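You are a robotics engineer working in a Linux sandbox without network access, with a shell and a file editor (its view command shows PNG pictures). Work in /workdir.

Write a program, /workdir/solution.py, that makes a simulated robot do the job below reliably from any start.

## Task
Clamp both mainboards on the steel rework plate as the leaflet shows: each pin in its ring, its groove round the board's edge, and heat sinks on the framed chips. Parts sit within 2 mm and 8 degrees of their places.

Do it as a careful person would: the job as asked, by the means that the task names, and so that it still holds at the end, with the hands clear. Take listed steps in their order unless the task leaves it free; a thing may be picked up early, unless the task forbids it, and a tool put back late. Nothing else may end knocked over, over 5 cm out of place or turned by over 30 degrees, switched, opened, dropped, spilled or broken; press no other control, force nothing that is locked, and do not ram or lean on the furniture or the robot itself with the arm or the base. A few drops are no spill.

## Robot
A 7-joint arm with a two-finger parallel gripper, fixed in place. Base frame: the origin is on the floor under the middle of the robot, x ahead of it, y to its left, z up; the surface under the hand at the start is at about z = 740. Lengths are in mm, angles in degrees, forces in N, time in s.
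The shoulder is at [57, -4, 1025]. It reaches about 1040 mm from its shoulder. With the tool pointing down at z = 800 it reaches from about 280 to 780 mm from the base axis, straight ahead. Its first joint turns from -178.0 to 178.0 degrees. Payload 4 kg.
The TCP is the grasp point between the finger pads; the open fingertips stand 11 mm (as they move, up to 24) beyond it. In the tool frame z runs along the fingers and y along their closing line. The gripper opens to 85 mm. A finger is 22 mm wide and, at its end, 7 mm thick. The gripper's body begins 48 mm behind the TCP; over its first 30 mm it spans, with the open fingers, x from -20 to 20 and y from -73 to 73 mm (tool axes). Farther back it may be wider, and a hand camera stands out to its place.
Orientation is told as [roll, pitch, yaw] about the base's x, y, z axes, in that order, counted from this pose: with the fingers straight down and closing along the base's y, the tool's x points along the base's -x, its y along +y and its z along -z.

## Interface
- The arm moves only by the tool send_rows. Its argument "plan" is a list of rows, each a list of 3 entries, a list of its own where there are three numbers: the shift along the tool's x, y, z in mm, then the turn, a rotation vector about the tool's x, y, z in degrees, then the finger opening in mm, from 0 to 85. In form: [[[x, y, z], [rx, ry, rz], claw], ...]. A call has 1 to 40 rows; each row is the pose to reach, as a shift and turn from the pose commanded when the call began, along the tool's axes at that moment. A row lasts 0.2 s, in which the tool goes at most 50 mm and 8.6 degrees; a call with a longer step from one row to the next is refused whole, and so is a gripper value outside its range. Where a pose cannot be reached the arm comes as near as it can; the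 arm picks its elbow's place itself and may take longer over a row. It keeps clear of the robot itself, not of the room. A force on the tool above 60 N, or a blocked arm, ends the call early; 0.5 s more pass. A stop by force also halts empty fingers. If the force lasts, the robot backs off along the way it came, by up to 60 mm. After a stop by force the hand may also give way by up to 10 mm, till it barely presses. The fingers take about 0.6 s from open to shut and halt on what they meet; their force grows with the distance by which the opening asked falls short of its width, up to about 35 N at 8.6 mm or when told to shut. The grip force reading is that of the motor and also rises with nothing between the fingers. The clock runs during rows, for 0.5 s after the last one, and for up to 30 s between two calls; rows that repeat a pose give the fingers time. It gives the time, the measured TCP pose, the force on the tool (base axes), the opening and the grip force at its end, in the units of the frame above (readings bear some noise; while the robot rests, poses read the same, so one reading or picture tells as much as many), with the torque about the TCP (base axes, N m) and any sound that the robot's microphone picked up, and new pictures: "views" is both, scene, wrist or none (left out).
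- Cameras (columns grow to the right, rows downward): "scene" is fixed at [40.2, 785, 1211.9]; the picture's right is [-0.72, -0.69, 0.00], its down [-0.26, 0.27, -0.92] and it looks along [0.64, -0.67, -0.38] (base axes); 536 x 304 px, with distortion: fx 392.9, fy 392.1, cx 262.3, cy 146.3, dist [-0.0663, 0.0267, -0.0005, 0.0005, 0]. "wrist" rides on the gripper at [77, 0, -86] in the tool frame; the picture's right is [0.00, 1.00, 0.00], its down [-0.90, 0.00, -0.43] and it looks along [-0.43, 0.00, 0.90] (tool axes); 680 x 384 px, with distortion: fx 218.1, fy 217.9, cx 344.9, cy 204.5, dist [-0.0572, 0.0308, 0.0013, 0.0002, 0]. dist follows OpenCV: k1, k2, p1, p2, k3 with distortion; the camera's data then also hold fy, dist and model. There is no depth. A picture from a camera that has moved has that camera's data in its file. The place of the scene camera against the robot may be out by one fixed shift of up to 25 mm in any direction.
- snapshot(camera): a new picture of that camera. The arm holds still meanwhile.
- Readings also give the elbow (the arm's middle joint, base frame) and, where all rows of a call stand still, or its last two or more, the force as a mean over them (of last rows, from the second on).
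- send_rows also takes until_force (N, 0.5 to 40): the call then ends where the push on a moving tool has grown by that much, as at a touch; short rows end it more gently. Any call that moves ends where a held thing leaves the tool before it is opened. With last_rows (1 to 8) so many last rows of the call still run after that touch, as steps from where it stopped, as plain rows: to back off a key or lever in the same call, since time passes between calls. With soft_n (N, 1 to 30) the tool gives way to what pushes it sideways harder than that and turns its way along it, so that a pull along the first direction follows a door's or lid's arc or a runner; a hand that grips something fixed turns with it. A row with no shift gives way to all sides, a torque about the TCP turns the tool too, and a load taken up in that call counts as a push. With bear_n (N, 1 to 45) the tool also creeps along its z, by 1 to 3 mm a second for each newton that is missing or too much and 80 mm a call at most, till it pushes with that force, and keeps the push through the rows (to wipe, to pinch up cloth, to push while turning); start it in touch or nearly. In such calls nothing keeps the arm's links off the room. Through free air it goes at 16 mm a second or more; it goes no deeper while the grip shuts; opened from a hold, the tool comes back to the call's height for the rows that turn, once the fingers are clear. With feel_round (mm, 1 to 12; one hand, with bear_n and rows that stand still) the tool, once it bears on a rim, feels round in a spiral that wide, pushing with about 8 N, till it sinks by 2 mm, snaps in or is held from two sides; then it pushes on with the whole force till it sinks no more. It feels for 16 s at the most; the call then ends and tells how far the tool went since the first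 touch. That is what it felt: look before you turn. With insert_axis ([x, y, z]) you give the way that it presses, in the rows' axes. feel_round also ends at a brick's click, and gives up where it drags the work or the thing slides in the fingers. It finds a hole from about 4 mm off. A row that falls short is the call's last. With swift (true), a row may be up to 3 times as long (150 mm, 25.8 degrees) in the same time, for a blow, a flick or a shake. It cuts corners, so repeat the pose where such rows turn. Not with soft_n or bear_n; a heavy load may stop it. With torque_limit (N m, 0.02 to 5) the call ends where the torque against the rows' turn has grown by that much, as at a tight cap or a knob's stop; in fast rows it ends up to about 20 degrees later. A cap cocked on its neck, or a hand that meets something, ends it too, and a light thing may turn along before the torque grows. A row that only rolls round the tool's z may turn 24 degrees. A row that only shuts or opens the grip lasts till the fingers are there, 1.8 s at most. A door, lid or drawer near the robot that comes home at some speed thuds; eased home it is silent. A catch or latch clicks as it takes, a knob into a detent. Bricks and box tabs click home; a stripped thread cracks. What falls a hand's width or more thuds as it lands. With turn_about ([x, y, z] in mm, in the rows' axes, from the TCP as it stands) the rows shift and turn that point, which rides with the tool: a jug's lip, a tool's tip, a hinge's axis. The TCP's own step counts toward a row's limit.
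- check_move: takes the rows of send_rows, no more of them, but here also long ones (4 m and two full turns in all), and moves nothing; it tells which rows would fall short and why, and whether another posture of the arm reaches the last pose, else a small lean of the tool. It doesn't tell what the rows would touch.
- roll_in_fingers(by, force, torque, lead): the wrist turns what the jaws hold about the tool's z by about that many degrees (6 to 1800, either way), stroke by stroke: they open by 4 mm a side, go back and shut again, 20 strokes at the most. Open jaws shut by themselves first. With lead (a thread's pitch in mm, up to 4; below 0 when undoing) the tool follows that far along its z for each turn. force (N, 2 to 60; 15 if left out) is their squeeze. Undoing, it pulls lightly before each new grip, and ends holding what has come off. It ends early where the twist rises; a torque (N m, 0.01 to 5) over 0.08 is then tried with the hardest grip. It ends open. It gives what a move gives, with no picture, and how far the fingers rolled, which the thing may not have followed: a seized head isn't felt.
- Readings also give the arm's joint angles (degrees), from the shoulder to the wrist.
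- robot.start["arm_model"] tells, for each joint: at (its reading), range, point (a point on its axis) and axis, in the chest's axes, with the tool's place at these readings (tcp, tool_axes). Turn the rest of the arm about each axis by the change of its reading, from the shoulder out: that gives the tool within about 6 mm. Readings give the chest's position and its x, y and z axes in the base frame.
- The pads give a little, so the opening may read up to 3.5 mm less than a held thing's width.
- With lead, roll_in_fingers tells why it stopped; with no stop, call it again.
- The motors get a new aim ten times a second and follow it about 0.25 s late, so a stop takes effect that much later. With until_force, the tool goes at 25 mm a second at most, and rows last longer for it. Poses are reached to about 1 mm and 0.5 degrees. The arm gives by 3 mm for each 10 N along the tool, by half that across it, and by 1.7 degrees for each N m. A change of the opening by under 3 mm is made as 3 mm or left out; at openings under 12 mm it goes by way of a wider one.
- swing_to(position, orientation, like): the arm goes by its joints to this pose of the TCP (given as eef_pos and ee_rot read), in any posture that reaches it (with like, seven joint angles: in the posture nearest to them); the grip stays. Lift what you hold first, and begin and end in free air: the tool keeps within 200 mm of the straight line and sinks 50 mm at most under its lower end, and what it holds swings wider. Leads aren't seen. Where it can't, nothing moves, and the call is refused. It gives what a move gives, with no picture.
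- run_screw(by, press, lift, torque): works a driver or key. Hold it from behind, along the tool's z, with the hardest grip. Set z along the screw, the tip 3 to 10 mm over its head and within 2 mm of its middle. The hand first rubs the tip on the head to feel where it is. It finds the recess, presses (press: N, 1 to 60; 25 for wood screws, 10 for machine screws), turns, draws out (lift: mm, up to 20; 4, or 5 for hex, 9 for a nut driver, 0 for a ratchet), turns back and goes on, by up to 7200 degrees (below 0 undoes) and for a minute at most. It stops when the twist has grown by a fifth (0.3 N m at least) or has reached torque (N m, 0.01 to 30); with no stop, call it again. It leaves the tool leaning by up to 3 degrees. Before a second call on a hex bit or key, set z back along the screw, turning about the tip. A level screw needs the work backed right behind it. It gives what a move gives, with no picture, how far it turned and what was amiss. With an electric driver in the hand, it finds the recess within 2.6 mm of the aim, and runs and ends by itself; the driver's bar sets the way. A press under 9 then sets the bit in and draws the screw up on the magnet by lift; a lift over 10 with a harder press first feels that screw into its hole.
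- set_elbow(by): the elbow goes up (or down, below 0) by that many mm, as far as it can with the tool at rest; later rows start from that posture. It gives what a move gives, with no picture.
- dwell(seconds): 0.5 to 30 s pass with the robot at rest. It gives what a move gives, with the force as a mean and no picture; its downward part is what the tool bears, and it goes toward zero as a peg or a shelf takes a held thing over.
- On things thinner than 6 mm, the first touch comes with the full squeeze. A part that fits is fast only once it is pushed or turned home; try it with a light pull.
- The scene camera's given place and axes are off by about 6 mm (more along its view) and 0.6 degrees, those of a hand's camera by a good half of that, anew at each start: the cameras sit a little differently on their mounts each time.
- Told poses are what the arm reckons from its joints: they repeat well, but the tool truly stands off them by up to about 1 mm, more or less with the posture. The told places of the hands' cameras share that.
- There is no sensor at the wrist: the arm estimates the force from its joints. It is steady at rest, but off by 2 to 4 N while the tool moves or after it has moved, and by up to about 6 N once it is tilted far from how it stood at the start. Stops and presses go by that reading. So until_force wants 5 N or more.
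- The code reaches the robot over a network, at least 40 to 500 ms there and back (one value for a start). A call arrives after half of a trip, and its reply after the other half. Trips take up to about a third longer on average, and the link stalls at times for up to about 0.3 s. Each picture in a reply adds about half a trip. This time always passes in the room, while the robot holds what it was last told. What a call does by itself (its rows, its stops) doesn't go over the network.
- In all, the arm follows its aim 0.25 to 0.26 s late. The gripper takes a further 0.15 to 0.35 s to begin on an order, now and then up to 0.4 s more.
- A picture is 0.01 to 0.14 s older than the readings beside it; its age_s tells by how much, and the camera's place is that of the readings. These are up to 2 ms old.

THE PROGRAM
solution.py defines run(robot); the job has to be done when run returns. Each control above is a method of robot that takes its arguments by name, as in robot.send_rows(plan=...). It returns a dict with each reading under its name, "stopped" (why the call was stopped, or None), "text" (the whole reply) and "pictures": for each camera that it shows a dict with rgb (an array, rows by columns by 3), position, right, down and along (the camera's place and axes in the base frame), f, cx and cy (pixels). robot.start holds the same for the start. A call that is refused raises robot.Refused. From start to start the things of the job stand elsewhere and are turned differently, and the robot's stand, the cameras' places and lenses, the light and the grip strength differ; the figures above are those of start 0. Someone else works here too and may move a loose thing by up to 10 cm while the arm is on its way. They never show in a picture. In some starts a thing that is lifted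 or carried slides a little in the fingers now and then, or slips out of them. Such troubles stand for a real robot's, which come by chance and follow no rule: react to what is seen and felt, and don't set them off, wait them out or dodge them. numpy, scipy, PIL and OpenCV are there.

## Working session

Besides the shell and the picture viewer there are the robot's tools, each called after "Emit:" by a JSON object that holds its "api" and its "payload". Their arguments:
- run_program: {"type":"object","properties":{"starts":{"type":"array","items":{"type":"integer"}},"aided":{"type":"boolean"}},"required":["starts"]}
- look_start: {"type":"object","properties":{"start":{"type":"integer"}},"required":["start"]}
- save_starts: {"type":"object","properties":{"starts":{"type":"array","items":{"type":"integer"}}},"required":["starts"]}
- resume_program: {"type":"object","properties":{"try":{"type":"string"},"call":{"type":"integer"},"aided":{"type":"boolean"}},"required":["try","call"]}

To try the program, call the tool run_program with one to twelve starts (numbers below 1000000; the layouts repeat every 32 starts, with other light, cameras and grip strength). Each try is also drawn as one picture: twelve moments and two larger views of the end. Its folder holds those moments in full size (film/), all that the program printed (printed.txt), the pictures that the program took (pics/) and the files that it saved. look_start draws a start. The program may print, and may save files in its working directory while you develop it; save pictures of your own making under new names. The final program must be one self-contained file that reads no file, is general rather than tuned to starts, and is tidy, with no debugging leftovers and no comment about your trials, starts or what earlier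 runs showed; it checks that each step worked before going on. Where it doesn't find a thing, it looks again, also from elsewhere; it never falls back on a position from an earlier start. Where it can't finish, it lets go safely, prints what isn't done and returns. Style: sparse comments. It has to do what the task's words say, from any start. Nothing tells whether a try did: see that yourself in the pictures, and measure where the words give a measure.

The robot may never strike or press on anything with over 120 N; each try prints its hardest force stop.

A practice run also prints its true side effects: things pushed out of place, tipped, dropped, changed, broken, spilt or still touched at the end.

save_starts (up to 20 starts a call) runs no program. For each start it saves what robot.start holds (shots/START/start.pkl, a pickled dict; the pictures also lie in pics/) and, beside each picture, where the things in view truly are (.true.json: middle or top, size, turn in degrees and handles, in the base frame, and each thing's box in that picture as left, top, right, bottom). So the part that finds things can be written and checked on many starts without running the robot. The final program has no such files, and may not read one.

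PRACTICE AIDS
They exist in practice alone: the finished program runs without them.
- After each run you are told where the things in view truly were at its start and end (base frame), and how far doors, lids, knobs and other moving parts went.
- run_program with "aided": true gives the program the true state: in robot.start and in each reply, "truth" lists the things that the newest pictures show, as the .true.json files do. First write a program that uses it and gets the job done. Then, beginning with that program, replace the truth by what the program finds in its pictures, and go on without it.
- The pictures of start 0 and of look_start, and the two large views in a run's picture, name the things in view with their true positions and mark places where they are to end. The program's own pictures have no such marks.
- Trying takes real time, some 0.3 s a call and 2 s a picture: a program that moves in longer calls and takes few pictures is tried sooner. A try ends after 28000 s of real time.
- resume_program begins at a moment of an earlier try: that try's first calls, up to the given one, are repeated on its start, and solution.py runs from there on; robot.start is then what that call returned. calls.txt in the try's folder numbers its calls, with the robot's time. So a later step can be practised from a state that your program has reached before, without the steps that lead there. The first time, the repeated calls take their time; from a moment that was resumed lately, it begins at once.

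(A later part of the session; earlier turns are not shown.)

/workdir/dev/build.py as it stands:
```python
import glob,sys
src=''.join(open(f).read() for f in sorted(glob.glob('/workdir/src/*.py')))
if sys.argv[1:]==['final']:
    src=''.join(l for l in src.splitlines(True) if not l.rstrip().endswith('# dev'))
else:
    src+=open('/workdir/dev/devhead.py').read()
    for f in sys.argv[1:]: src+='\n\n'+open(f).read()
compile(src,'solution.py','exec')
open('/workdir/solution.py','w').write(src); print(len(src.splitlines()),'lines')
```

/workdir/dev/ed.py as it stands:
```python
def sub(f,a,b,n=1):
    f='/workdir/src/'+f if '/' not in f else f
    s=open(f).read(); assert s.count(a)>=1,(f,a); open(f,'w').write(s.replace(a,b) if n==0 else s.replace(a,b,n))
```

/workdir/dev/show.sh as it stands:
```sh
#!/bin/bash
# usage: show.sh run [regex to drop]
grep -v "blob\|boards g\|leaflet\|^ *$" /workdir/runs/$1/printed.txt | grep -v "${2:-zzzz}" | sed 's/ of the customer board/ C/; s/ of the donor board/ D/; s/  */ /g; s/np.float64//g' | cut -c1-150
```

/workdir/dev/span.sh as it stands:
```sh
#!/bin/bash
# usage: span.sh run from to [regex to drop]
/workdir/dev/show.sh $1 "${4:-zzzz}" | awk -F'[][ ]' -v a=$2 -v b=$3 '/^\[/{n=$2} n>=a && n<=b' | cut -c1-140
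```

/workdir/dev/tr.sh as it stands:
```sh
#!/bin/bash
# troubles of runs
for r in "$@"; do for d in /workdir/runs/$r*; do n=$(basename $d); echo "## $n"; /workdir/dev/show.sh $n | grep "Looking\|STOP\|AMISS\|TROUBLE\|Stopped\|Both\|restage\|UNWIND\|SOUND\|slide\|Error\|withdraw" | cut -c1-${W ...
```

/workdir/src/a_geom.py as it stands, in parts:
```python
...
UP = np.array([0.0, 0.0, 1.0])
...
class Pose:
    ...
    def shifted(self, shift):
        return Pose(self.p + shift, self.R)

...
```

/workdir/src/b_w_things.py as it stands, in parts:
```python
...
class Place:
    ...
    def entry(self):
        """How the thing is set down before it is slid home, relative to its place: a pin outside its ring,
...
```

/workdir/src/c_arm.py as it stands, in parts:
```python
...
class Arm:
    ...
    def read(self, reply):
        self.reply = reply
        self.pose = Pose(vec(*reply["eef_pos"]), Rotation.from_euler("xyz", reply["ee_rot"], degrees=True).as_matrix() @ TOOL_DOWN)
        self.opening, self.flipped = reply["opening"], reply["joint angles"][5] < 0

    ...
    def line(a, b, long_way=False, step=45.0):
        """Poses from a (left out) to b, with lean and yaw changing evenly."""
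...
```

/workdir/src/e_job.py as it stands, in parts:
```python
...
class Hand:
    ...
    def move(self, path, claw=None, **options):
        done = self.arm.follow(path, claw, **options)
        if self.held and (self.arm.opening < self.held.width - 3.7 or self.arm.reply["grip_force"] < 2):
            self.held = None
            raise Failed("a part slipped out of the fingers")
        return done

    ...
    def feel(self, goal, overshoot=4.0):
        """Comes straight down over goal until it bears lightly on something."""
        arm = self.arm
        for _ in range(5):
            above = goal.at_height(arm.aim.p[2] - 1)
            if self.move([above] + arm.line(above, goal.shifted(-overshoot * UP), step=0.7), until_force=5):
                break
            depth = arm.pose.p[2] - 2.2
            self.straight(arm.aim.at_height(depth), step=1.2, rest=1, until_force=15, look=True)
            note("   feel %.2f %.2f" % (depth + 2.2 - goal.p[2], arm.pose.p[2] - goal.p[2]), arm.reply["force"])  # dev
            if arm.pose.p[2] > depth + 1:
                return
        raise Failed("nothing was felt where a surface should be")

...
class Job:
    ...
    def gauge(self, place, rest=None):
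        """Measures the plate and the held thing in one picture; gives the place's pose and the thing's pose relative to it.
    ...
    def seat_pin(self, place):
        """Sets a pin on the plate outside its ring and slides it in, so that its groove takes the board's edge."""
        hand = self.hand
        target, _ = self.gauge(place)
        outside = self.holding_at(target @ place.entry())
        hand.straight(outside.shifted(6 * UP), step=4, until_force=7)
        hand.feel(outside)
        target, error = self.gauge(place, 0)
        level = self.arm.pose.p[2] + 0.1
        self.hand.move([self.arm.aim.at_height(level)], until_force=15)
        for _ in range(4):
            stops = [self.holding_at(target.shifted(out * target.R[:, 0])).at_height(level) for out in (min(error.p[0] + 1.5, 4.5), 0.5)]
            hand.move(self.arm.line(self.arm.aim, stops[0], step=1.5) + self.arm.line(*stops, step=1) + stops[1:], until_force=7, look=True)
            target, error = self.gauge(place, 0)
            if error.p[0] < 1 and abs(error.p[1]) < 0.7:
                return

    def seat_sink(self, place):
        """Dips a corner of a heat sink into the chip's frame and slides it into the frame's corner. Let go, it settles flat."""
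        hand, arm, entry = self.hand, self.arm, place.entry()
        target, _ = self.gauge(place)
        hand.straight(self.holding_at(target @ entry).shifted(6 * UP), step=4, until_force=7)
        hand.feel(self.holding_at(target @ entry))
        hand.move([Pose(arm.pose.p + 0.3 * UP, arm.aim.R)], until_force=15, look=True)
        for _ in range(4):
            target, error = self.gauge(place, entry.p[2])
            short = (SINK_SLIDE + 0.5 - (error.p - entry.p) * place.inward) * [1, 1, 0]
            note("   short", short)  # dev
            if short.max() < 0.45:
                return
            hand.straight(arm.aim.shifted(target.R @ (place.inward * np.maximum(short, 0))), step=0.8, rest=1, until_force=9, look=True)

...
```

```bash
cd /workdir && for r in 33 47; do echo "## $r"; dev/show.sh 035_start$r | grep "audit red pin D\|AMISS\|== .*True\|plan" | tail -22 | cut -c1-120; done; echo "## 61"; dev/span.sh 035_start61 228 280 "held share\|plate moved\|blob\|pin C\|board" | cut -c1-130
```

```text
## 33
[300 630] == large heat sink C copper 16.0 [596.69 -72.3 750.88] True
[300 630] plan [-0. 0. 24.82] yaw -43 12 8
[320 667] == small heat sink C copper 11.0 [561.38 235.96 750.88] True
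[320 667] plan [-0. 0. 26.7] yaw 93 12 2
[337 702] == large heat sink D copper 16.0 [718.56 367.48 750.88] True
[351 734] == large heat sink D copper 16.0 [539.29 307.73 750.88] True
[351 734] plan [ 3. -0. 24.82] yaw 9 12 2
[368 765] audit red pin D [ 1.65 -0.09 -0.11] [-0. 0. 0.] share 1.00
[368 765] audit red pin D [ 0.73 0.08 -0.04] [ 0. 0. -0.] share 1.00
[370 768] audit red pin D [ 1.68 -0.08 -0.11] [-0. 0. 0.] share 1.00
[370 768] audit red pin D [ 0.73 0.08 -0.06] [ 0. 0. -0.] share 1.00
[370 768] AMISS red pin D
[370 768] == red pin D red 15.0 [704.27 95.31 759.33] True
[370 768] plan [-0. 0. 26.35] yaw 76 12 8
[385 793] audit red pin D [ 0.31 -0.42 -0.07] [-0. 0. -0.] share 1.00
[385 793] audit red pin D [ 0.67 0.03 -0.01] [-0. 0. -0.] share 1.00
[388 798] == small heat sink D copper 11.0 [496.05 234.71 750.88] True
[388 798] plan [-3. 0. 26.7] yaw -37 12 8
[405 832] audit red pin D [ 0.24 -0.37 0.05] [ 0. -0. -0.] share 1.00
[405 832] audit red pin D [ 0.7 -0.06 0.04] [-0. 0. -0.] share 1.00
[409 838] audit red pin D [ 0.17 -0.49 0.06] [-0. 0. -0.] share 1.00
[409 838] audit red pin D [ 0.71 -0.01 0.05] [ 0. 0. -0.] share 1.00
## 47
[260 575] audit red pin D [ 1.05 -0.5 0.07] [ 0. 0. -0.] share 1.00
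[263 580] == large heat sink C copper 16.0 [637.27 212.38 751.79] True
[263 580] plan [-0. 0. 24.82] yaw 3 12 8
[281 618] == small heat sink C copper 11.0 [558.33 214.37 751.79] True
[281 618] plan [ 3. -0. 26.7] yaw 66 12 8
[298 653] == large heat sink D copper 16.0 [602.07 387.41 751.79] True
[298 653] plan [ 3. 0. 24.82] yaw 10 12 5
[312 683] audit red pin D [ 1.94 -0.82 0.08] [-0. 0. -0.] share 1.00
[312 683] audit red pin D [ 1. -0.51 0.16] [-0. -0. 0.] share 1.00
[314 686] audit red pin D [ 2. -0.83 0.08] [-0. 0. 0.] share 0.98
[314 686] audit red pin D [ 1.01 -0.54 0.15] [-0. -0. 0.] share 1.00
[314 686] AMISS red pin D
[314 686] == red pin D red 15.0 [587.1 64.2 760.29] True
[314 686] plan [ 2.17 0. 24.75] yaw 44 12 8
[329 712] audit red pin D [ 0.95 -0.16 0.12] [-0. 0. 0.] share 1.00
[329 712] audit red pin D [ 0.94 -0.45 0.05] [-0. 0. 0.] share 1.00
[332 718] == small heat sink D copper 11.0 [520.35 283.45 751.79] True
[332 718] plan [ 0. 0. 26.7] yaw -59 12 8
[346 748] audit red pin D [ 0.92 -0.08 0.14] [-0. -0. 0.] share 1.00
[346 748] audit red pin D [ 0.88 -0.47 0.02] [-0. 0. 0.] share 1.00
[350 755] audit red pin D [ 0.91 -0.13 0.11] [-0. 0. 0.] share 1.00
[350 755] audit red pin D [ 0.91 -0.47 0.05] [-0. -0. 0.] share 1.00
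## 61
[230 474] feel -0.05 -0.05 [-2.7, 0.3, 3.9]
[231 475] gauge in hand [-0.18 -0.02 -0.13] error [-0.44 0.83 2.6 ] [9.69 9.77 0.22]
[231 475] short [2.11 2.51 0. ]
[232 477] gauge in hand [-0.05 -0.01 -0.04] error [ 1.68 -0.45 2.58] [9.99 9.76 0.16]
[232 477] short [-0. 1.23 0. ]
[233 478] gauge in hand [-0.13 0.03 0.18] error [ 1.57 -0.55 2.6 ] [9.99 9.77 0.18]
[233 478] short [0.1 1.13 0. ]
[234 480] gauge in hand [-0.33 0.17 0.96] error [ 0.96 -4.39 2.66] [9.69 9.76 0.19]
[234 480] short [ 0.72 -2.71 0. ]
[242 493] plan [-0. 0. 24.82] yaw -89 8 5
[245 500] gripped 16.0 19.8 [-0.02 -0.15 -0.13]
[247 503] gauge in hand [-0.14 0. 0. ] error [-1.16 -2.68 25.04] [ 9.71 9.94 -0.06]
[250 510] feel -0.52 -0.52 [-1.6, 0.5, 3.0]
[251 510] gauge in hand [ 0.21 -0.1 -0.59] error [0.18 0.78 2.52] [ 9.61 9.84 -0.05]
[251 510] short [1.49 2.45 0. ]
[252 512] gauge in hand [-0.18 0.03 0.18] error [ 1.88 -0.56 2.61] [10.1 9.95 0.01]
[252 512] short [-0.2 1.12 0. ]
[253 513] gauge in hand [-0.1 0.07 0.39] error [ 1.63 -0.63 2.6 ] [10.1 9.95 0. ]
[253 513] short [0.04 1.04 0. ]
[254 515] gauge in hand [-0.37 0.1 0.58] error [ 0.99 -3.8 2.65] [ 9.71 9.94 -0.07]
[254 515] short [ 0.69 -2.12 0. ]
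[262 528] plan [-0. 0. 25.82] yaw -88 3 8
[265 535] gripped 16.0 18.3 [ 0.13 -0.09 0.03]
[267 538] gauge in hand [0.41 0. 0. ] error [-0.54 -3.57 24.92] [ 9.92 9.74 -0.14]
[270 544] feel -0.14 -0.24 [-2.4, -0.1, 4.4]
[271 544] gauge in hand [ 0.17 -0.1 -0.55] error [-0.08 0.65 2.53] [ 9.91 9.74 -0.11]
[271 544] short [1.76 2.33 0. ]
[272 546] gauge in hand [-0.19 0. 0. ] error [ 1.74 -0.59 2.61] [10.02 9.83 -0.21]
[272 546] short [-0.07 1.09 0. ]
[273 548] gauge in hand [-0.03 0.03 0.16] error [ 1.75 -0.87 2.58] [10.21 9.74 -0.12]
[273 548] short [-0.07 0.81 0. ]
[274 549] gauge in hand [-0.4 0.06 0.32] error [ 1.49 -0.6 2.65] [10.41 9.84 -0.17]
[274 549] short [0.19 1.08 0. ]
```

```bash
cd /workdir && cat > /tmp/e.py <<'E'
exec(open('dev/ed.py').read())
sub('e_job.py','''            if self.move([above] + arm.line(above, goal.shifted(-overshoot * UP), step=0.7), until_force=5):
                break
''','''            if self.move([above] + arm.line(above, goal.shifted(-overshoot * UP), step=0.7), until_force=5) and arm.pose.p[2] < arm.aim.p[2] + 1.5:
                break
''')
sub('e_job.py','''        for _ in range(4):
            target, error = self.gauge(place, entry.p[2])
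''','''        before = np.inf
        for _ in range(4):
            target, error = self.gauge(place, entry.p[2])
''')
sub('e_job.py','''            if short.max() < 0.45:
                return
''','''            if not 0.45 < short.max() < before - 0.3:  # there, or stopped by the frame
                return
            before = short.max()
''')
E
python3 /tmp/e.py; for r in 33 41; do echo "## $r"; dev/show.sh 035_start$r "plate moved\|held share\|audit\|gauge" | grep -B5 -A9 "is where one" | cut -c1-140; done;  dev/span.sh 035_start41 168 200 "held share\|plate moved\|blob\|red pin\|yellow\|board" | cut -c1-130
```

```text
## 33
[229 477] feel -0.19 -0.19 [-1.7, 0.8, 4.0]
[235 487] == red pin D red 15.0 [ 466.89 -195.12 747.38] False
[237 491] upright red [ 467.6 -195.18 747.85] dz 0.47 share 0.00 coloured 0.00
[238 495] upright red [ 467.18 -194.77 747.24] dz -0.13 share 0.00 coloured 0.00
[239 498] upright red [ 464.73 -194.11 747. ] dz -0.38 share 0.00 coloured 0.00
Looking again: no red pin is where one was seen.
[243 507] == red pin D red 15.0 [ 418.18 -187.47 747.38] False
[245 512] upright red [ 418.78 -190.02 747.4 ] dz 0.02 share 0.17 coloured 0.47
[245 512] recognise red 15.0 [ 415.38 -189.1 746.87] up [-0.91 0.41 0. ] miss 0.16/0.24 margin 1.63 views 2
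[245 512] == red pin D red 15.0 [ 415.38 -189.1 746.87] True
[245 512] restage [20.35 -0. 0. ] slants 0 0 end tilt 90 [ 518.54 -187.45 752.88]
[246 514] in sight 0.19
[248 518] gripped 14.8 18.9 [-0.03 0.13 0.02]
[253 529] feel -0.12 -0.22 [-2.2, 0.0, 5.7]
[256 533] == red pin D red 15.0 [ 518.62 -187.75 752.67] False
## 41
[127 309] == blue pin C blue 15.0 [ 613.86 -315.25 753.86] True
[127 309] plan [-0. 0. 24.85] yaw -29 12 8
[130 317] upright blue [ 612.02 -315.38 753.38] dz -0.48 share 0.00 coloured 0.00
[131 319] upright blue [ 613.22 -314.78 753.9 ] dz 0.03 share 0.00 coloured 0.00
[132 322] upright blue [ 611.8 -313.44 753.64] dz -0.22 share 0.00 coloured 0.00
Looking again: no blue pin is where one was seen.
[136 335] == blue pin C blue 15.0 [ 676.27 -311.07 753.86] False
[138 346] upright blue [ 675.59 -311.12 754.25] dz 0.39 share 0.62 coloured 1.00
[138 346] recognise blue 15.0 [ 676.03 -311.21 753.86] up [ 0. -0. 1.] miss 0.32/0.50 margin 1.20 views 2
[138 346] == blue pin C blue 15.0 [ 676.03 -311.21 753.86] True
[138 346] plan [-0. 0. 24.85] yaw -29 12 8
[139 349] in sight 0.54
[141 354] gripped 14.8 20.9 [-0.29 0.15 0.21]
[146 364] feel 0.41 0.31 [-1.4, -1.7, 3.7]
[152 377] == red pin C red 15.0 [ 671.51 -137.15 753.86] False
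[170 412] upright red [ 656. -226.37 753.4 ] dz -0.46 share 0.67 coloured 1.00
[170 412] recognise red 15.0 [ 655.81 -226.29 753.86] up [-0. 0. 1.] miss 0.23/0.26 margin 1.20 views 2
[170 412] plan [-0. 0. 24.85] yaw 57 12 8
[171 414] in sight 0.44
[173 419] gripped 14.8 21.6 [ 0.21 -0.03 0.11]
[175 423] gauge in hand [ 0.16 -0.02 0. ] error [ 9.07 0.76 27.19] [-0.2 0. -0.03]
[178 430] feel 0.19 0.19 [-3.0, -3.8, 3.6]
[178 430] gauge in hand [0.18 0.28 0.68] error [ 7.57 -0.48 -0. ] [-0.1 0. -0.07]
[180 434] gauge in hand [ 0.01 -0.02 -0.39] error [ 0.16 -0.27 -0. ] [-0.2 0. -0.11]
[186 444] plan [-0. 0. 26.35] yaw -8 12 8
[189 452] gripped 14.8 21.9 [-0.1 -0.27 0.09]
[192 456] gauge in hand [1.12 0.95 0. ] error [ 9.33 -2. 27.08] [-0.3 0.2 -0.43]
[195 463] feel 0.08 -0.02 [-2.0, -0.8, 2.1]
[195 463] gauge in hand [-0.2 -0.14 -0.01] error [ 8.34 0.44 -0. ] [-0. -0. 0.06]
[197 467] gauge in hand [-0.01 0.11 0.19] error [ 1.31 -0.46 0. ] [-0. 0.1 0.09]
[198 469] gauge in hand [-0.03 0.27 0.18] error [0.38 0.32 0. ] [-0. 0.1 0.09]
```

```bash
cd /workdir && dev/span.sh 035_start41 150 186 | grep "audit.*\(blue\|board\)" | cut -c1-100; python3 dev/build.py
```

```text
[152 377] audit customer board [-0.25 0.42 -0. ] [0.02 0.1 0.06] share 0.94
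[152 377] audit blue pin C [ 0.54 -0.14 0.12] [-0. -0. -0.] share 1.00
[152 377] audit blue pin C [ 1.28 -0.1 0.02] [ 0. 0. -0.] share 1.00
[168 408] audit customer board [-0.74 0.26 0.02] [-0.13 0.26 0.05] share 0.87
[168 408] audit blue pin C [ 0.48 -0.04 0.07] [-0. 0. 0.] share 1.00
[168 408] audit blue pin C [ 1.31 -0.06 0.11] [0. 0. 0.] share 1.00
[184 440] audit customer board [-0.95 0.49 -0.05] [-0.23 -0.13 -0.08] share 0.89
[184 440] audit blue pin C [ 0.32 -0. 0.03] [0. 0. 0.] share 1.00
[184 440] audit blue pin C [ 1.55 -0.35 -0.09] [0. 0. 0.] share 1.00
[186 444] audit customer board [-1.02 0.44 -0.11] [-0.27 -0.06 -0.08] share 0.85
[186 444] audit blue pin C [ 0.26 0. -0.02] [-0. 0. 0.] share 1.00
[186 444] audit blue pin C [ 1.63 -0.3 -0.2 ] [0. 0. 0.] share 0.99
1763 lines
```

Emit:
{"api": "run_program", "payload": {"starts": [34,35,36,37,39,40,43,49,51,58,59,63]}}

```text
start 34: the program ran to its end; ended at 101 s after 29 calls; force stops 0; side effects: none; picture: runs/036_start34/film.png
truly, at the start (base frame, mm): customer mainboard middle [715.0, 285.0, 756.0], turned -90.0 degrees; donor mainboard middle [715.0, 380.0, 756.0], turned -90.0 degrees; steel rework plate middle [625.0, 115.0, 753.0], turned -90.0 degrees; red clamp pin middle [672.0, -96.0, 754.0], turned 38.0 degrees; red clamp pin middle [746.0, -46.0, 754.0], turned 97.0 degrees; blue clamp pin middle [396.0, -84.0, 748.0], turned 11.0 degrees; blue clamp pin middle [643.0, -141.0, 754.0], turned 77.0 degrees; yellow clamp pin middle [758.0, -202.0, 754.0], turned -62.0 degrees; red clamp pin middle [511.0, -162.0, 754.0], turned 160.0 degrees; red clamp pin middle [721.0, -8.0, 754.0], turned -80.0 degrees; blue clamp pin middle [763.0, 104.0, 754.0], turned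 83.0 degrees; blue clamp pin middle [576.0, -128.0, 754.0], turned 39.0 degrees; large heat sink middle [606.0, -21.0, 751.0], turned 154.0 degrees; small heat sink middle [370.0, 365.0, 745.0], turned -156.0 degrees; large heat sink middle [647.0, 411.0, 751.0], turned -47.0 degrees; small heat sink middle [521.0, 245.0, 751.0], turned 1.0 degrees
truly, at the end (base frame, mm): customer mainboard middle [715.0, 285.0, 756.0], turned -90.0 degrees; donor mainboard middle [715.0, 380.0, 756.0], turned -90.0 degrees; steel rework plate middle [625.0, 115.0, 753.0], turned -90.0 degrees; red clamp pin middle [672.0, -96.0, 754.0], turned 38.0 degrees; red clamp pin middle [746.0, -46.0, 754.0], turned 97.0 degrees; blue clamp pin middle [396.0, -84.0, 748.0], turned 11.0 degrees; blue clamp pin middle [643.0, -141.0, 754.0], turned 77.0 degrees; yellow clamp pin middle [758.0, -202.0, 754.0], turned -62.0 degrees; red clamp pin middle [511.0, -162.0, 754.0], turned 160.0 degrees; red clamp pin middle [721.0, -8.0, 754.0], turned -80.0 degrees; blue clamp pin middle [763.0, 104.0, 754.0], turned 83.0 degrees; blue clamp pin middle [576.0, -128.0, 754.0], turned 39.0 degrees; large heat sink middle [606.0, -21.0, 751.0], turned 154.0 degrees; small heat sink middle [370.0, 365.0, 745.0], turned -156.0 degrees; large heat sink middle [647.0, 411.0, 751.0], turned -47.0 degrees; small heat sink middle [521.0, 245.0, 751.0], turned 1.0 degrees

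start 35: the program ran to its end; ended at 621 s after 306 calls; force stops 0; side effects: none; picture: runs/036_start35/film.png
truly, at the start (base frame, mm): customer mainboard middle [715.0, 235.0, 756.0], turned -90.0 degrees; donor mainboard middle [715.0, 330.0, 756.0], turned -90.0 degrees; steel rework plate middle [625.0, 65.0, 753.0], turned -90.0 degrees; red clamp pin middle [722.0, 98.0, 754.0], turned -27.0 degrees; red clamp pin middle [762.0, -22.0, 754.0], turned 153.0 degrees; blue clamp pin middle [585.0, -221.0, 754.0], turned 31.0 degrees; blue clamp pin middle [704.0, -270.0, 754.0], turned 150.0 degrees; yellow clamp pin middle [778.0, -239.0, 754.0], turned 31.0 degrees; red clamp pin middle [455.0, 123.0, 748.0], turned -22.0 degrees; red clamp pin middle [773.0, 92.0, 754.0], turned 135.0 degrees; blue clamp pin middle [748.0, 150.0, 754.0], turned 101.0 degrees; blue clamp pin middle [514.0, 7.0, 754.0], turned 178.0 degrees; large heat sink middle [718.0, 64.0, 751.0], turned 16.0 degrees; small heat sink middle [504.0, 76.0, 751.0], turned -11.0 degrees; large heat sink middle [804.0, 331.0, 745.0], turned 114.0 degrees; small heat sink middle [500.0, 285.0, 751.0], turned 28.0 degrees
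truly, at the end (base frame, mm): customer mainboard middle [627.0, 121.0, 758.0], turned -90.0 degrees; donor mainboard middle [626.0, 9.0, 758.0], turned -90.0 degrees; steel rework plate middle [626.0, 65.0, 753.0], turned -90.0 degrees; red clamp pin middle [666.0, 127.0, 760.0], turned -27.0 degrees; red clamp pin middle [666.0, 4.0, 760.0], turned 154.0 degrees; blue clamp pin middle [632.0, -18.0, 760.0], turned -179.0 degrees; blue clamp pin middle [626.0, 37.0, 760.0], turned -119.0 degrees; yellow clamp pin middle [643.0, 94.0, 760.0], turned 0.0 degrees; red clamp pin middle [587.0, 117.0, 760.0], turned -3.0 degrees; red clamp pin middle [587.0, 14.0, 760.0], turned 120.0 degrees; blue clamp pin middle [628.0, 149.0, 760.0], turned 101.0 degrees; blue clamp pin middle [611.0, 93.0, 760.0], turned 178.0 degrees; large heat sink middle [641.0, 127.0, 763.0], turned -90.0 degrees; small heat sink middle [607.0, 113.0, 763.0], turned -90.0 degrees; large heat sink middle [610.0, 6.0, 763.0], turned 90.0 degrees; small heat sink middle [647.0, 1.0, 763.0], turned 90.0 degrees

start 36: the program ran to its end; ended at 1108 s after 460 calls; force stops 0; side effects: none; picture: runs/036_start36/film.png
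truly, at the start (base frame, mm): customer mainboard middle [654.0, 225.0, 756.0], turned -89.0 degrees; donor mainboard middle [653.0, 320.0, 756.0], turned -89.0 degrees; steel rework plate middle [566.0, 54.0, 753.0], turned -89.0 degrees; red clamp pin middle [748.0, -23.0, 747.0], turned -86.0 degrees; red clamp pin middle [696.0, -145.0, 754.0], turned -100.0 degrees; blue clamp pin middle [475.0, 67.0, 754.0], turned 71.0 degrees; blue clamp pin middle [551.0, -196.0, 754.0], turned 145.0 degrees; yellow clamp pin middle [679.0, -270.0, 754.0], turned -40.0 degrees; red clamp pin middle [455.0, 5.0, 754.0], turned -31.0 degrees; red clamp pin middle [675.0, 1.0, 754.0], turned 125.0 degrees; blue clamp pin middle [711.0, 151.0, 754.0], turned -169.0 degrees; blue clamp pin middle [442.0, -174.0, 754.0], turned 136.0 degrees; large heat sink middle [685.0, 114.0, 751.0], turned -58.0 degrees; small heat sink middle [415.0, 325.0, 745.0], turned -9.0 degrees; large heat sink middle [558.0, 373.0, 751.0], turned -171.0 degrees; small heat sink middle [453.0, 300.0, 751.0], turned 48.0 degrees
truly, at the end (base frame, mm): customer mainboard middle [571.0, 100.0, 758.0], turned -91.0 degrees; donor mainboard middle [569.0, -11.0, 758.0], turned -91.0 degrees; steel rework plate middle [570.0, 44.0, 753.0], turned -91.0 degrees; red clamp pin middle [531.0, 96.0, 760.0], turned -36.0 degrees; red clamp pin middle [609.0, -18.0, 760.0], turned -90.0 degrees; blue clamp pin middle [555.0, 72.0, 760.0], turned 55.0 degrees; blue clamp pin middle [574.0, -39.0, 760.0], turned 113.0 degrees; yellow clamp pin middle [588.0, 72.0, 760.0], turned -11.0 degrees; red clamp pin middle [530.0, -6.0, 760.0], turned -41.0 degrees; red clamp pin middle [611.0, 105.0, 760.0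], turned 133.0 degrees; blue clamp pin middle [574.0, 128.0, 760.0], turned -169.0 degrees; blue clamp pin middle [570.0, 16.0, 760.0], turned -130.0 degrees; large heat sink middle [586.0, 106.0, 763.0], turned -92.0 degrees; small heat sink middle [590.0, -20.0, 763.0], turned 90.0 degrees; large heat sink middle [554.0, -15.0, 763.0], turned -91.0 degrees; small heat sink middle [551.0, 93.0, 763.0], turned -90.0 degrees

start 37: the program ran to its end; ended at 730 s after 318 calls; force stops 0; side effects: none; picture: runs/036_start37/film.png
truly, at the start (base frame, mm): customer mainboard middle [765.0, 185.0, 756.0], turned -90.0 degrees; donor mainboard middle [765.0, 280.0, 756.0], turned -90.0 degrees; steel rework plate middle [675.0, 15.0, 753.0], turned -90.0 degrees; red clamp pin middle [645.0, -185.0, 754.0], turned 38.0 degrees; red clamp pin middle [797.0, -65.0, 754.0], turned -107.0 degrees; blue clamp pin middle [599.0, 193.0, 754.0], turned -170.0 degrees; blue clamp pin middle [696.0, -289.0, 754.0], turned -65.0 degrees; yellow clamp pin middle [711.0, -239.0, 754.0], turned -178.0 degrees; red clamp pin middle [543.0, -204.0, 754.0], turned 116.0 degrees; red clamp pin middle [763.0, -149.0, 754.0], turned 176.0 degrees; blue clamp pin middle [778.0, -97.0, 754.0], turned 40.0 degrees; blue clamp pin middle [576.0, -230.0, 754.0], turned -13.0 degrees; large heat sink middle [698.0, 173.0, 751.0], turned 178.0 degrees; small heat sink middle [528.0, 75.0, 745.0], turned -82.0 degrees; large heat sink middle [661.0, 348.0, 751.0], turned 15.0 degrees; small heat sink middle [584.0, 85.0, 751.0], turned 1.0 degrees
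truly, at the end (base frame, mm): customer mainboard middle [671.0, 70.0, 758.0], turned -90.0 degrees; donor mainboard middle [672.0, -42.0, 758.0], turned -90.0 degrees; steel rework plate middle [671.0, 14.0, 753.0], turned -90.0 degrees; red clamp pin middle [711.0, -48.0, 760.0], turned 52.0 degrees; red clamp pin middle [711.0, 76.0, 760.0], turned -92.0 degrees; blue clamp pin middle [656.0, 42.0, 760.0], turned 100.0 degrees; blue clamp pin middle [677.0, -69.0, 760.0], turned 85.0 degrees; yellow clamp pin middle [687.0, 41.0, 760.0], turned -156.0 degrees; red clamp pin middle [632.0, -36.0, 760.0], turned 177.0 degrees; red clamp pin middle [632.0, 66.0, 760.0], turned -138.0 degrees; blue clamp pin middle [671.0, -14.0, 760.0], turned 24.0 degrees; blue clamp pin middle [674.0, 97.0, 760.0], turned 17.0 degrees; large heat sink middle [686.0, 76.0, 763.0], turned 89.0 degrees; small heat sink middle [692.0, -50.0, 763.0], turned -90.0 degrees; large heat sink middle [655.0, -46.0, 763.0], turned 90.0 degrees; small heat sink middle [651.0, 62.0, 763.0], turned -91.0 degrees

start 39: the program ran to its end; ended at 710 s after 328 calls; force stops 0; side effects: none; picture: runs/036_start39/film.png
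truly, at the start (base frame, mm): customer mainboard middle [665.0, 285.0, 756.0], turned -90.0 degrees; donor mainboard middle [665.0, 380.0, 756.0], turned -90.0 degrees; steel rework plate middle [556.0, 112.0, 753.0], turned -76.0 degrees; red clamp pin middle [731.0, -24.0, 754.0], turned 92.0 degrees; red clamp pin middle [698.0, 205.0, 754.0], turned 47.0 degrees; blue clamp pin middle [494.0, -119.0, 754.0], turned 81.0 degrees; blue clamp pin middle [585.0, -130.0, 754.0], turned -131.0 degrees; yellow clamp pin middle [716.0, -200.0, 754.0], turned 84.0 degrees; red clamp pin middle [441.0, -44.0, 754.0], turned 54.0 degrees; red clamp pin middle [682.0, 29.0, 754.0], turned -42.0 degrees; blue clamp pin middle [716.0, 172.0, 754.0], turned -63.0 degrees; blue clamp pin middle [492.0, -223.0, 754.0], turned -112.0 degrees; large heat sink middle [723.0, 99.0, 751.0], turned -84.0 degrees; small heat sink middle [362.0, 241.0, 745.0], turned -31.0 degrees; large heat sink middle [671.0, 445.0, 751.0], turned 104.0 degrees; small heat sink middle [493.0, 396.0, 751.0], turned -85.0 degrees
truly, at the end (base frame, mm): customer mainboard middle [543.0, 167.0, 758.0], turned -76.0 degrees; donor mainboard middle [570.0, 59.0, 758.0], turned -76.0 degrees; steel rework plate middle [556.0, 113.0, 753.0], turned -76.0 degrees; red clamp pin middle [531.0, 54.0, 760.0], turned 167.0 degrees; red clamp pin middle [580.0, 182.0, 760.0], turned 46.0 degrees; blue clamp pin middle [538.0, 194.0, 760.0], turned 110.0 degrees; blue clamp pin middle [583.0, 33.0, 760.0], turned 18.0 degrees; yellow clamp pin middle [565.0, 143.0, 760.0], turned 112.0 degrees; red clamp pin middle [506.0, 152.0, 760.0], turned 113.0 degrees; red clamp pin middle [610.0, 63.0, 760.0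], turned -30.0 degrees; blue clamp pin middle [535.0, 136.0, 760.0], turned -64.0 degrees; blue clamp pin middle [564.0, 86.0, 760.0], turned -8.0 degrees; large heat sink middle [556.0, 177.0, 763.0], turned 104.0 degrees; small heat sink middle [525.0, 154.0, 763.0], turned -75.0 degrees; large heat sink middle [556.0, 51.0, 763.0], turned 103.0 degrees; small heat sink middle [593.0, 56.0, 763.0], turned -77.0 degrees

start 40: the program ran to its end; ended at 580 s after 282 calls; force stops 0; side effects: none; picture: runs/036_start40/film.png
truly, at the start (base frame, mm): customer mainboard middle [668.0, 290.0, 756.0], turned -90.0 degrees; donor mainboard middle [669.0, 385.0, 756.0], turned -90.0 degrees; steel rework plate middle [577.0, 120.0, 753.0], turned -90.0 degrees; red clamp pin middle [693.0, 92.0, 754.0], turned -29.0 degrees; red clamp pin middle [735.0, -44.0, 754.0], turned 116.0 degrees; blue clamp pin middle [524.0, -132.0, 754.0], turned -35.0 degrees; blue clamp pin middle [605.0, -152.0, 754.0], turned -176.0 degrees; yellow clamp pin middle [594.0, -215.0, 754.0], turned -25.0 degrees; red clamp pin middle [442.0, -132.0, 754.0], turned -147.0 degrees; red clamp pin middle [670.0, -77.0, 754.0], turned -60.0 degrees; blue clamp pin middle [592.0, -76.0, 754.0], turned -64.0 degrees; blue clamp pin middle [487.0, -74.0, 754.0], turned -34.0 degrees; large heat sink middle [681.0, 239.0, 751.0], turned 74.0 degrees; small heat sink middle [426.0, 239.0, 745.0], turned -121.0 degrees; large heat sink middle [563.0, 414.0, 751.0], turned -173.0 degrees; small heat sink middle [540.0, 355.0, 751.0], turned -94.0 degrees
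truly, at the end (base frame, mm): customer mainboard middle [579.0, 177.0, 758.0], turned -90.0 degrees; donor mainboard middle [578.0, 65.0, 758.0], turned -90.0 degrees; steel rework plate middle [578.0, 121.0, 753.0], turned -90.0 degrees; red clamp pin middle [618.0, 182.0, 760.0], turned 1.0 degrees; red clamp pin middle [617.0, 59.0, 760.0], turned 160.0 degrees; blue clamp pin middle [584.0, 38.0, 760.0], turned 114.0 degrees; blue clamp pin middle [578.0, 94.0, 760.0], turned -88.0 degrees; yellow clamp pin middle [594.0, 148.0, 760.0], turned 4.0 degrees; red clamp pin middle [538.0, 70.0, 760.0], turned -88.0 degrees; red clamp pin middle [539.0, 173.0, 760.0], turned -15.0 degrees; blue clamp pin middle [562.0, 148.0, 760.0], turned -49.0 degrees; blue clamp pin middle [580.0, 204.0, 760.0], turned -3.0 degrees; large heat sink middle [593.0, 183.0, 763.0], turned 90.0 degrees; small heat sink middle [559.0, 169.0, 763.0], turned -90.0 degrees; large heat sink middle [562.0, 61.0, 763.0], turned -90.0 degrees; small heat sink middle [599.0, 57.0, 763.0], turned -90.0 degrees

start 43: the program ran to its end; ended at 687 s after 324 calls; force stops 0; side effects: none; picture: runs/036_start43/film.png
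truly, at the start (base frame, mm): customer mainboard middle [644.0, 193.0, 756.0], turned -89.0 degrees; donor mainboard middle [642.0, 288.0, 756.0], turned -89.0 degrees; steel rework plate middle [556.0, 22.0, 753.0], turned -89.0 degrees; red clamp pin middle [669.0, -167.0, 754.0], turned 102.0 degrees; red clamp pin middle [662.0, -49.0, 754.0], turned -90.0 degrees; blue clamp pin middle [443.0, -139.0, 754.0], turned 27.0 degrees; blue clamp pin middle [676.0, -212.0, 754.0], turned -153.0 degrees; yellow clamp pin middle [654.0, -264.0, 754.0], turned -45.0 degrees; red clamp pin middle [446.0, 30.0, 754.0], turned -61.0 degrees; red clamp pin middle [699.0, -164.0, 754.0], turned 6.0 degrees; blue clamp pin middle [551.0, -140.0, 754.0], turned 101.0 degrees; blue clamp pin middle [459.0, -248.0, 754.0], turned -179.0 degrees; large heat sink middle [656.0, 79.0, 751.0], turned -64.0 degrees; small heat sink middle [483.0, 263.0, 751.0], turned 171.0 degrees; large heat sink middle [570.0, 316.0, 751.0], turned 37.0 degrees; small heat sink middle [452.0, 156.0, 751.0], turned 22.0 degrees
truly, at the end (base frame, mm): customer mainboard middle [555.0, 77.0, 758.0], turned -90.0 degrees; donor mainboard middle [554.0, -35.0, 758.0], turned -90.0 degrees; steel rework plate middle [554.0, 21.0, 753.0], turned -90.0 degrees; red clamp pin middle [593.0, -41.0, 760.0], turned 116.0 degrees; red clamp pin middle [594.0, 82.0, 760.0], turned -75.0 degrees; blue clamp pin middle [539.0, 49.0, 760.0], turned -64.0 degrees; blue clamp pin middle [560.0, -62.0, 760.0], turned -3.0 degrees; yellow clamp pin middle [569.0, 48.0, 760.0], turned -29.0 degrees; red clamp pin middle [515.0, 72.0, 760.0], turned -63.0 degrees; red clamp pin middle [514.0, -30.0, 760.0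], turned 36.0 degrees; blue clamp pin middle [556.0, 104.0, 760.0], turned 124.0 degrees; blue clamp pin middle [555.0, -7.0, 760.0], turned -89.0 degrees; large heat sink middle [570.0, 82.0, 763.0], turned -91.0 degrees; small heat sink middle [575.0, -43.0, 763.0], turned -91.0 degrees; large heat sink middle [538.0, -39.0, 763.0], turned 90.0 degrees; small heat sink middle [535.0, 69.0, 763.0], turned -90.0 degrees

start 49: the program ran to its end; ended at 643 s after 295 calls; force stops 0; side effects: none; picture: runs/036_start49/film.png
truly, at the start (base frame, mm): customer mainboard middle [715.0, 235.0, 756.0], turned -90.0 degrees; donor mainboard middle [715.0, 330.0, 756.0], turned -90.0 degrees; steel rework plate middle [625.0, 65.0, 753.0], turned -90.0 degrees; red clamp pin middle [731.0, 146.0, 754.0], turned 98.0 degrees; red clamp pin middle [770.0, -13.0, 754.0], turned 53.0 degrees; blue clamp pin middle [428.0, 40.0, 748.0], turned -26.0 degrees; blue clamp pin middle [725.0, -233.0, 754.0], turned 170.0 degrees; yellow clamp pin middle [756.0, -257.0, 754.0], turned -137.0 degrees; red clamp pin middle [517.0, -291.0, 747.0], turned 178.0 degrees; red clamp pin middle [651.0, -114.0, 754.0], turned 100.0 degrees; blue clamp pin middle [787.0, -119.0, 754.0], turned -125.0 degrees; blue clamp pin middle [533.0, -73.0, 754.0], turned 143.0 degrees; large heat sink middle [719.0, 3.0, 751.0], turned 76.0 degrees; small heat sink middle [520.0, -6.0, 751.0], turned -147.0 degrees; large heat sink middle [597.0, 396.0, 751.0], turned 89.0 degrees; small heat sink middle [494.0, 245.0, 751.0], turned 141.0 degrees
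truly, at the end (base frame, mm): customer mainboard middle [625.0, 121.0, 758.0], turned -90.0 degrees; donor mainboard middle [625.0, 9.0, 758.0], turned -90.0 degrees; steel rework plate middle [625.0, 65.0, 753.0], turned -90.0 degrees; red clamp pin middle [664.0, 127.0, 760.0], turned 98.0 degrees; red clamp pin middle [586.0, 116.0, 760.0], turned 98.0 degrees; blue clamp pin middle [609.0, 93.0, 760.0], turned -26.0 degrees; blue clamp pin middle [632.0, -18.0, 760.0], turned -41.0 degrees; yellow clamp pin middle [640.0, 93.0, 760.0], turned 179.0 degrees; red clamp pin middle [586.0, 14.0, 760.0], turned -85.0 degrees; red clamp pin middle [665.0, 3.0, 760.0], turned 144.0 degrees; blue clamp pin middle [628.0, 148.0, 760.0], turned -171.0 degrees; blue clamp pin middle [625.0, 37.0, 760.0], turned -127.0 degrees; large heat sink middle [640.0, 127.0, 763.0], turned 90.0 degrees; small heat sink middle [605.0, 113.0, 763.0], turned 89.0 degrees; large heat sink middle [610.0, 5.0, 763.0], turned 90.0 degrees; small heat sink middle [647.0, 2.0, 763.0], turned -89.0 degrees

start 51: the program ran to its end; ended at 662 s after 289 calls; force stops 0; side effects: none; picture: runs/036_start51/film.png
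truly, at the start (base frame, mm): customer mainboard middle [665.0, -15.0, 756.0], turned -90.0 degrees; donor mainboard middle [665.0, 80.0, 756.0], turned -90.0 degrees; steel rework plate middle [593.0, -169.0, 753.0], turned 8.0 degrees; red clamp pin middle [679.0, -343.0, 754.0], turned 161.0 degrees; red clamp pin middle [625.0, -284.0, 754.0], turned -175.0 degrees; blue clamp pin middle [405.0, -223.0, 748.0], turned 63.0 degrees; blue clamp pin middle [558.0, -539.0, 748.0], turned -119.0 degrees; yellow clamp pin middle [650.0, -521.0, 754.0], turned 19.0 degrees; red clamp pin middle [462.0, -411.0, 754.0], turned -67.0 degrees; red clamp pin middle [677.0, -287.0, 754.0], turned 180.0 degrees; blue clamp pin middle [754.0, -409.0, 747.0], turned -90.0 degrees; blue clamp pin middle [380.0, -306.0, 748.0], turned 143.0 degrees; large heat sink middle [733.0, 24.0, 751.0], turned 133.0 degrees; small heat sink middle [540.0, 130.0, 751.0], turned -103.0 degrees; large heat sink middle [588.0, 151.0, 751.0], turned -145.0 degrees; small heat sink middle [509.0, 118.0, 751.0], turned 124.0 degrees
truly, at the end (base frame, mm): customer mainboard middle [540.0, -178.0, 758.0], turned 8.0 degrees; donor mainboard middle [650.0, -162.0, 758.0], turned 8.0 degrees; steel rework plate middle [595.0, -170.0, 753.0], turned 8.0 degrees; red clamp pin middle [529.0, -139.0, 760.0], turned 168.0 degrees; red clamp pin middle [650.0, -122.0, 760.0], turned -168.0 degrees; blue clamp pin middle [570.0, -189.0, 760.0], turned 176.0 degrees; blue clamp pin middle [622.0, -165.0, 760.0], turned -55.0 degrees; yellow clamp pin middle [565.0, -158.0, 760.0], turned 87.0 degrees; red clamp pin middle [549.0, -216.0, 760.0], turned -59.0 degrees; red clamp pin middle [677.0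, -287.0, 754.0], turned 180.0 degrees; blue clamp pin middle [676.0, -152.0, 760.0], turned -28.0 degrees; blue clamp pin middle [512.0, -180.0, 760.0], turned -89.0 degrees; large heat sink middle [733.0, 24.0, 751.0], turned 133.0 degrees; small heat sink middle [540.0, 130.0, 751.0], turned -103.0 degrees; large heat sink middle [588.0, 151.0, 751.0], turned -145.0 degrees; small heat sink middle [509.0, 118.0, 751.0], turned 124.0 degrees

start 58: the program ran to its end; ended at 100 s after 29 calls; force stops 0; side effects: none; picture: runs/036_start58/film.png
truly, at the start (base frame, mm): customer mainboard middle [658.0, 197.0, 756.0], turned -89.0 degrees; donor mainboard middle [656.0, 292.0, 756.0], turned -89.0 degrees; steel rework plate middle [571.0, 25.0, 753.0], turned -89.0 degrees; red clamp pin middle [673.0, 135.0, 754.0], turned 117.0 degrees; red clamp pin middle [710.0, -97.0, 754.0], turned -24.0 degrees; blue clamp pin middle [455.0, 166.0, 754.0], turned 40.0 degrees; blue clamp pin middle [725.0, -218.0, 754.0], turned 139.0 degrees; yellow clamp pin middle [668.0, -242.0, 754.0], turned -115.0 degrees; red clamp pin middle [481.0, -125.0, 754.0], turned -164.0 degrees; red clamp pin middle [625.0, -135.0, 754.0], turned 97.0 degrees; blue clamp pin middle [727.0, 51.0, 754.0], turned 29.0 degrees; blue clamp pin middle [526.0, -165.0, 754.0], turned -73.0 degrees; large heat sink middle [748.0, 177.0, 748.0], turned 177.0 degrees; small heat sink middle [482.0, 310.0, 751.0], turned 109.0 degrees; large heat sink middle [730.0, 270.0, 751.0], turned -10.0 degrees; small heat sink middle [459.0, 349.0, 751.0], turned 73.0 degrees
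truly, at the end (base frame, mm): customer mainboard middle [658.0, 197.0, 756.0], turned -89.0 degrees; donor mainboard middle [656.0, 292.0, 756.0], turned -89.0 degrees; steel rework plate middle [571.0, 25.0, 753.0], turned -89.0 degrees; red clamp pin middle [673.0, 135.0, 754.0], turned 117.0 degrees; red clamp pin middle [710.0, -97.0, 754.0], turned -24.0 degrees; blue clamp pin middle [455.0, 166.0, 754.0], turned 40.0 degrees; blue clamp pin middle [725.0, -218.0, 754.0], turned 139.0 degrees; yellow clamp pin middle [668.0, -242.0, 754.0], turned -115.0 degrees; red clamp pin middle [481.0, -125.0, 754.0], turned -164.0 degrees; red clamp pin middle [625.0, -135.0, 754.0], turned 97.0 degrees; blue clamp pin middle [727.0, 51.0, 754.0], turned 29.0 degrees; blue clamp pin middle [526.0, -165.0, 754.0], turned -73.0 degrees; large heat sink middle [748.0, 177.0, 748.0], turned 177.0 degrees; small heat sink middle [482.0, 310.0, 751.0], turned 109.0 degrees; large heat sink middle [730.0, 270.0, 751.0], turned -10.0 degrees; small heat sink middle [459.0, 349.0, 751.0], turned 73.0 degrees

start 59: the program ran to its end; ended at 711 s after 319 calls; force stops 0; side effects: none; picture: runs/036_start59/film.png
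truly, at the start (base frame, mm): customer mainboard middle [665.0, 285.0, 756.0], turned -90.0 degrees; donor mainboard middle [665.0, 380.0, 756.0], turned -90.0 degrees; steel rework plate middle [575.0, 115.0, 753.0], turned -90.0 degrees; red clamp pin middle [715.0, 47.0, 754.0], turned 3.0 degrees; red clamp pin middle [687.0, 95.0, 754.0], turned -136.0 degrees; blue clamp pin middle [429.0, 86.0, 748.0], turned 28.0 degrees; blue clamp pin middle [717.0, -162.0, 754.0], turned 99.0 degrees; yellow clamp pin middle [658.0, -140.0, 754.0], turned -81.0 degrees; red clamp pin middle [482.0, 39.0, 754.0], turned -171.0 degrees; red clamp pin middle [643.0, -20.0, 754.0], turned 111.0 degrees; blue clamp pin middle [698.0, 169.0, 754.0], turned -179.0 degrees; blue clamp pin middle [532.0, -220.0, 754.0], turned 29.0 degrees; large heat sink middle [579.0, 303.0, 751.0], turned -52.0 degrees; small heat sink middle [479.0, 102.0, 751.0], turned 10.0 degrees; large heat sink middle [716.0, 461.0, 749.0], turned -84.0 degrees; small heat sink middle [407.0, 161.0, 745.0], turned 31.0 degrees
truly, at the end (base frame, mm): customer mainboard middle [575.0, 181.0, 758.0], turned -91.0 degrees; donor mainboard middle [573.0, 69.0, 758.0], turned -91.0 degrees; steel rework plate middle [574.0, 124.0, 753.0], turned -91.0 degrees; red clamp pin middle [534.0, 75.0, 760.0], turned 2.0 degrees; red clamp pin middle [614.0, 185.0, 760.0], turned -108.0 degrees; blue clamp pin middle [577.0, 208.0, 760.0], turned 27.0 degrees; blue clamp pin middle [580.0, 41.0, 760.0], turned 50.0 degrees; yellow clamp pin middle [590.0, 152.0, 760.0], turned -66.0 degrees; red clamp pin middle [535.0, 175.0, 760.0], turned -142.0 degrees; red clamp pin middle [613.0, 62.0, 760.0], turned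 155.0 degrees; blue clamp pin middle [559.0, 152.0, 760.0], turned -179.0 degrees; blue clamp pin middle [573.0, 96.0, 760.0], turned 118.0 degrees; large heat sink middle [590.0, 186.0, 763.0], turned -92.0 degrees; small heat sink middle [555.0, 173.0, 763.0], turned -91.0 degrees; large heat sink middle [558.0, 65.0, 763.0], turned -91.0 degrees; small heat sink middle [594.0, 61.0, 763.0], turned 90.0 degrees

start 63: the program ran to its end; ended at 843 s after 371 calls; force stops 0; side effects: none; picture: runs/036_start63/film.png
truly, at the start (base frame, mm): customer mainboard middle [714.0, 251.0, 756.0], turned -90.0 degrees; donor mainboard middle [714.0, 346.0, 756.0], turned -90.0 degrees; steel rework plate middle [624.0, 81.0, 753.0], turned -90.0 degrees; red clamp pin middle [766.0, -139.0, 754.0], turned 121.0 degrees; red clamp pin middle [734.0, 77.0, 754.0], turned -125.0 degrees; blue clamp pin middle [471.0, 88.0, 747.0], turned 89.0 degrees; blue clamp pin middle [608.0, -224.0, 754.0], turned 90.0 degrees; yellow clamp pin middle [762.0, -236.0, 754.0], turned -106.0 degrees; red clamp pin middle [492.0, 130.0, 754.0], turned -69.0 degrees; red clamp pin middle [702.0, -52.0, 754.0], turned -164.0 degrees; blue clamp pin middle [721.0, 169.0, 754.0], turned 162.0 degrees; blue clamp pin middle [493.0, -202.0, 754.0], turned -14.0 degrees; large heat sink middle [761.0, 196.0, 751.0], turned -1.0 degrees; small heat sink middle [588.0, 243.0, 751.0], turned -86.0 degrees; large heat sink middle [709.0, 418.0, 751.0], turned -176.0 degrees; small heat sink middle [530.0, 137.0, 751.0], turned 134.0 degrees
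truly, at the end (base frame, mm): customer mainboard middle [624.0, 138.0, 758.0], turned -90.0 degrees; donor mainboard middle [624.0, 26.0, 758.0], turned -90.0 degrees; steel rework plate middle [624.0, 82.0, 753.0], turned -90.0 degrees; red clamp pin middle [584.0, 31.0, 760.0], turned 165.0 degrees; red clamp pin middle [663.0, 144.0, 760.0], turned -134.0 degrees; blue clamp pin middle [608.0, 109.0, 760.0], turned 90.0 degrees; blue clamp pin middle [624.0, 54.0, 760.0], turned 180.0 degrees; yellow clamp pin middle [639.0, 109.0, 760.0], turned -155.0 degrees; red clamp pin middle [584.0, 133.0, 760.0], turned -53.0 degrees; red clamp pin middle [664.0, 21.0, 760.0], turned -150.0 degrees; blue clamp pin middle [630.0, -1.0, 760.0], turned -138.0 degrees; blue clamp pin middle [625.0, 165.0, 760.0], turned 22.0 degrees; large heat sink middle [608.0, 23.0, 763.0], turned 90.0 degrees; small heat sink middle [645.0, 18.0, 763.0], turned -90.0 degrees; large heat sink middle [639.0, 143.0, 763.0], turned 90.0 degrees; small heat sink middle [604.0, 130.0, 763.0], turned 89.0 degrees
```

```bash
cd /workdir && W=70 dev/tr.sh 036 | grep -v restage
```

```text
## 036_start34
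[10 34] TROUBLE too few of the plate's rings are in sight
[19 65] TROUBLE too few of the plate's rings are in sight
[28 96] TROUBLE too few of the plate's rings are in sight
Stopped: too few of the plate's rings are in sight. Not done: customer
## 036_start35
[135 281] AMISS red pin C
Both boards are clamped and all heat sinks are in place.
## 036_start36
[187 458] AMISS blue pin D
[239 575] AMISS red pin D
[258 619] AMISS donor board
[258 619] AMISS blue pin D
[258 619] AMISS blue pin D
[258 619] AMISS red pin D
[274 662] AMISS donor board
[292 702] AMISS donor board
[292 702] AMISS blue pin D
[292 702] AMISS blue pin D
Looking again: no part is in sight for the red pin D.
Looking again: no part is in sight for the red pin D.
## 036_start37
Looking again: no part is in sight for the blue pin D.
Looking again: no part is in sight for the blue pin D.
[242 553] STOP stopped in row 4: the held thing left the tool; the com
Looking again: a part slipped out of the fingers.
[254 594] STOP stopped in row 7: the held thing left the tool; the com
Looking again: a part slipped out of the fingers.
[298 695] AMISS red pin D
Both boards are clamped and all heat sinks are in place.
## 036_start39
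[102 239] AMISS yellow pin C
[206 448] AMISS red pin D
Both boards are clamped and all heat sinks are in place.
## 036_start40
Both boards are clamped and all heat sinks are in place.
## 036_start43
Looking again: no blue pin is where one was seen.
[184 406] AMISS blue pin D
[285 610] AMISS red pin D
Both boards are clamped and all heat sinks are in place.
## 036_start49
Looking again: no part is in sight for the blue pin D.
Looking again: no part is in sight for the blue pin D.
Looking again: no part is in sight for the blue pin D.
Both boards are clamped and all heat sinks are in place.
## 036_start51
[134 304] AMISS yellow pin C
Looking again: no part is in sight for the red pin D.
Looking again: no part is in sight for the red pin D.
Looking again: no part is in sight for the red pin D.
Looking again: no part is in sight for the red pin D.
Looking again: no part is in sight for the red pin D.
Looking again: no part is in sight for the red pin D.
Looking again: no part is in sight for the red pin D.
Looking again: no part is in sight for the red pin D.
Looking again: no part is in sight for the red pin D.
Looking again: no part is in sight for the red pin D.
Looking again: no part is in sight for the red pin D.
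## 036_start58
[10 35] TROUBLE too few of the plate's rings are in sight
[19 65] TROUBLE too few of the plate's rings are in sight
[28 95] TROUBLE too few of the plate's rings are in sight
Stopped: too few of the plate's rings are in sight. Not done: customer
## 036_start59
[146 340] AMISS blue pin D
[166 381] AMISS blue pin D
Both boards are clamped and all heat sinks are in place.
## 036_start63
Looking again: no red pin is where one was seen.
Looking again: no copper sink is where one was seen.
Both boards are clamped and all heat sinks are in place.
```

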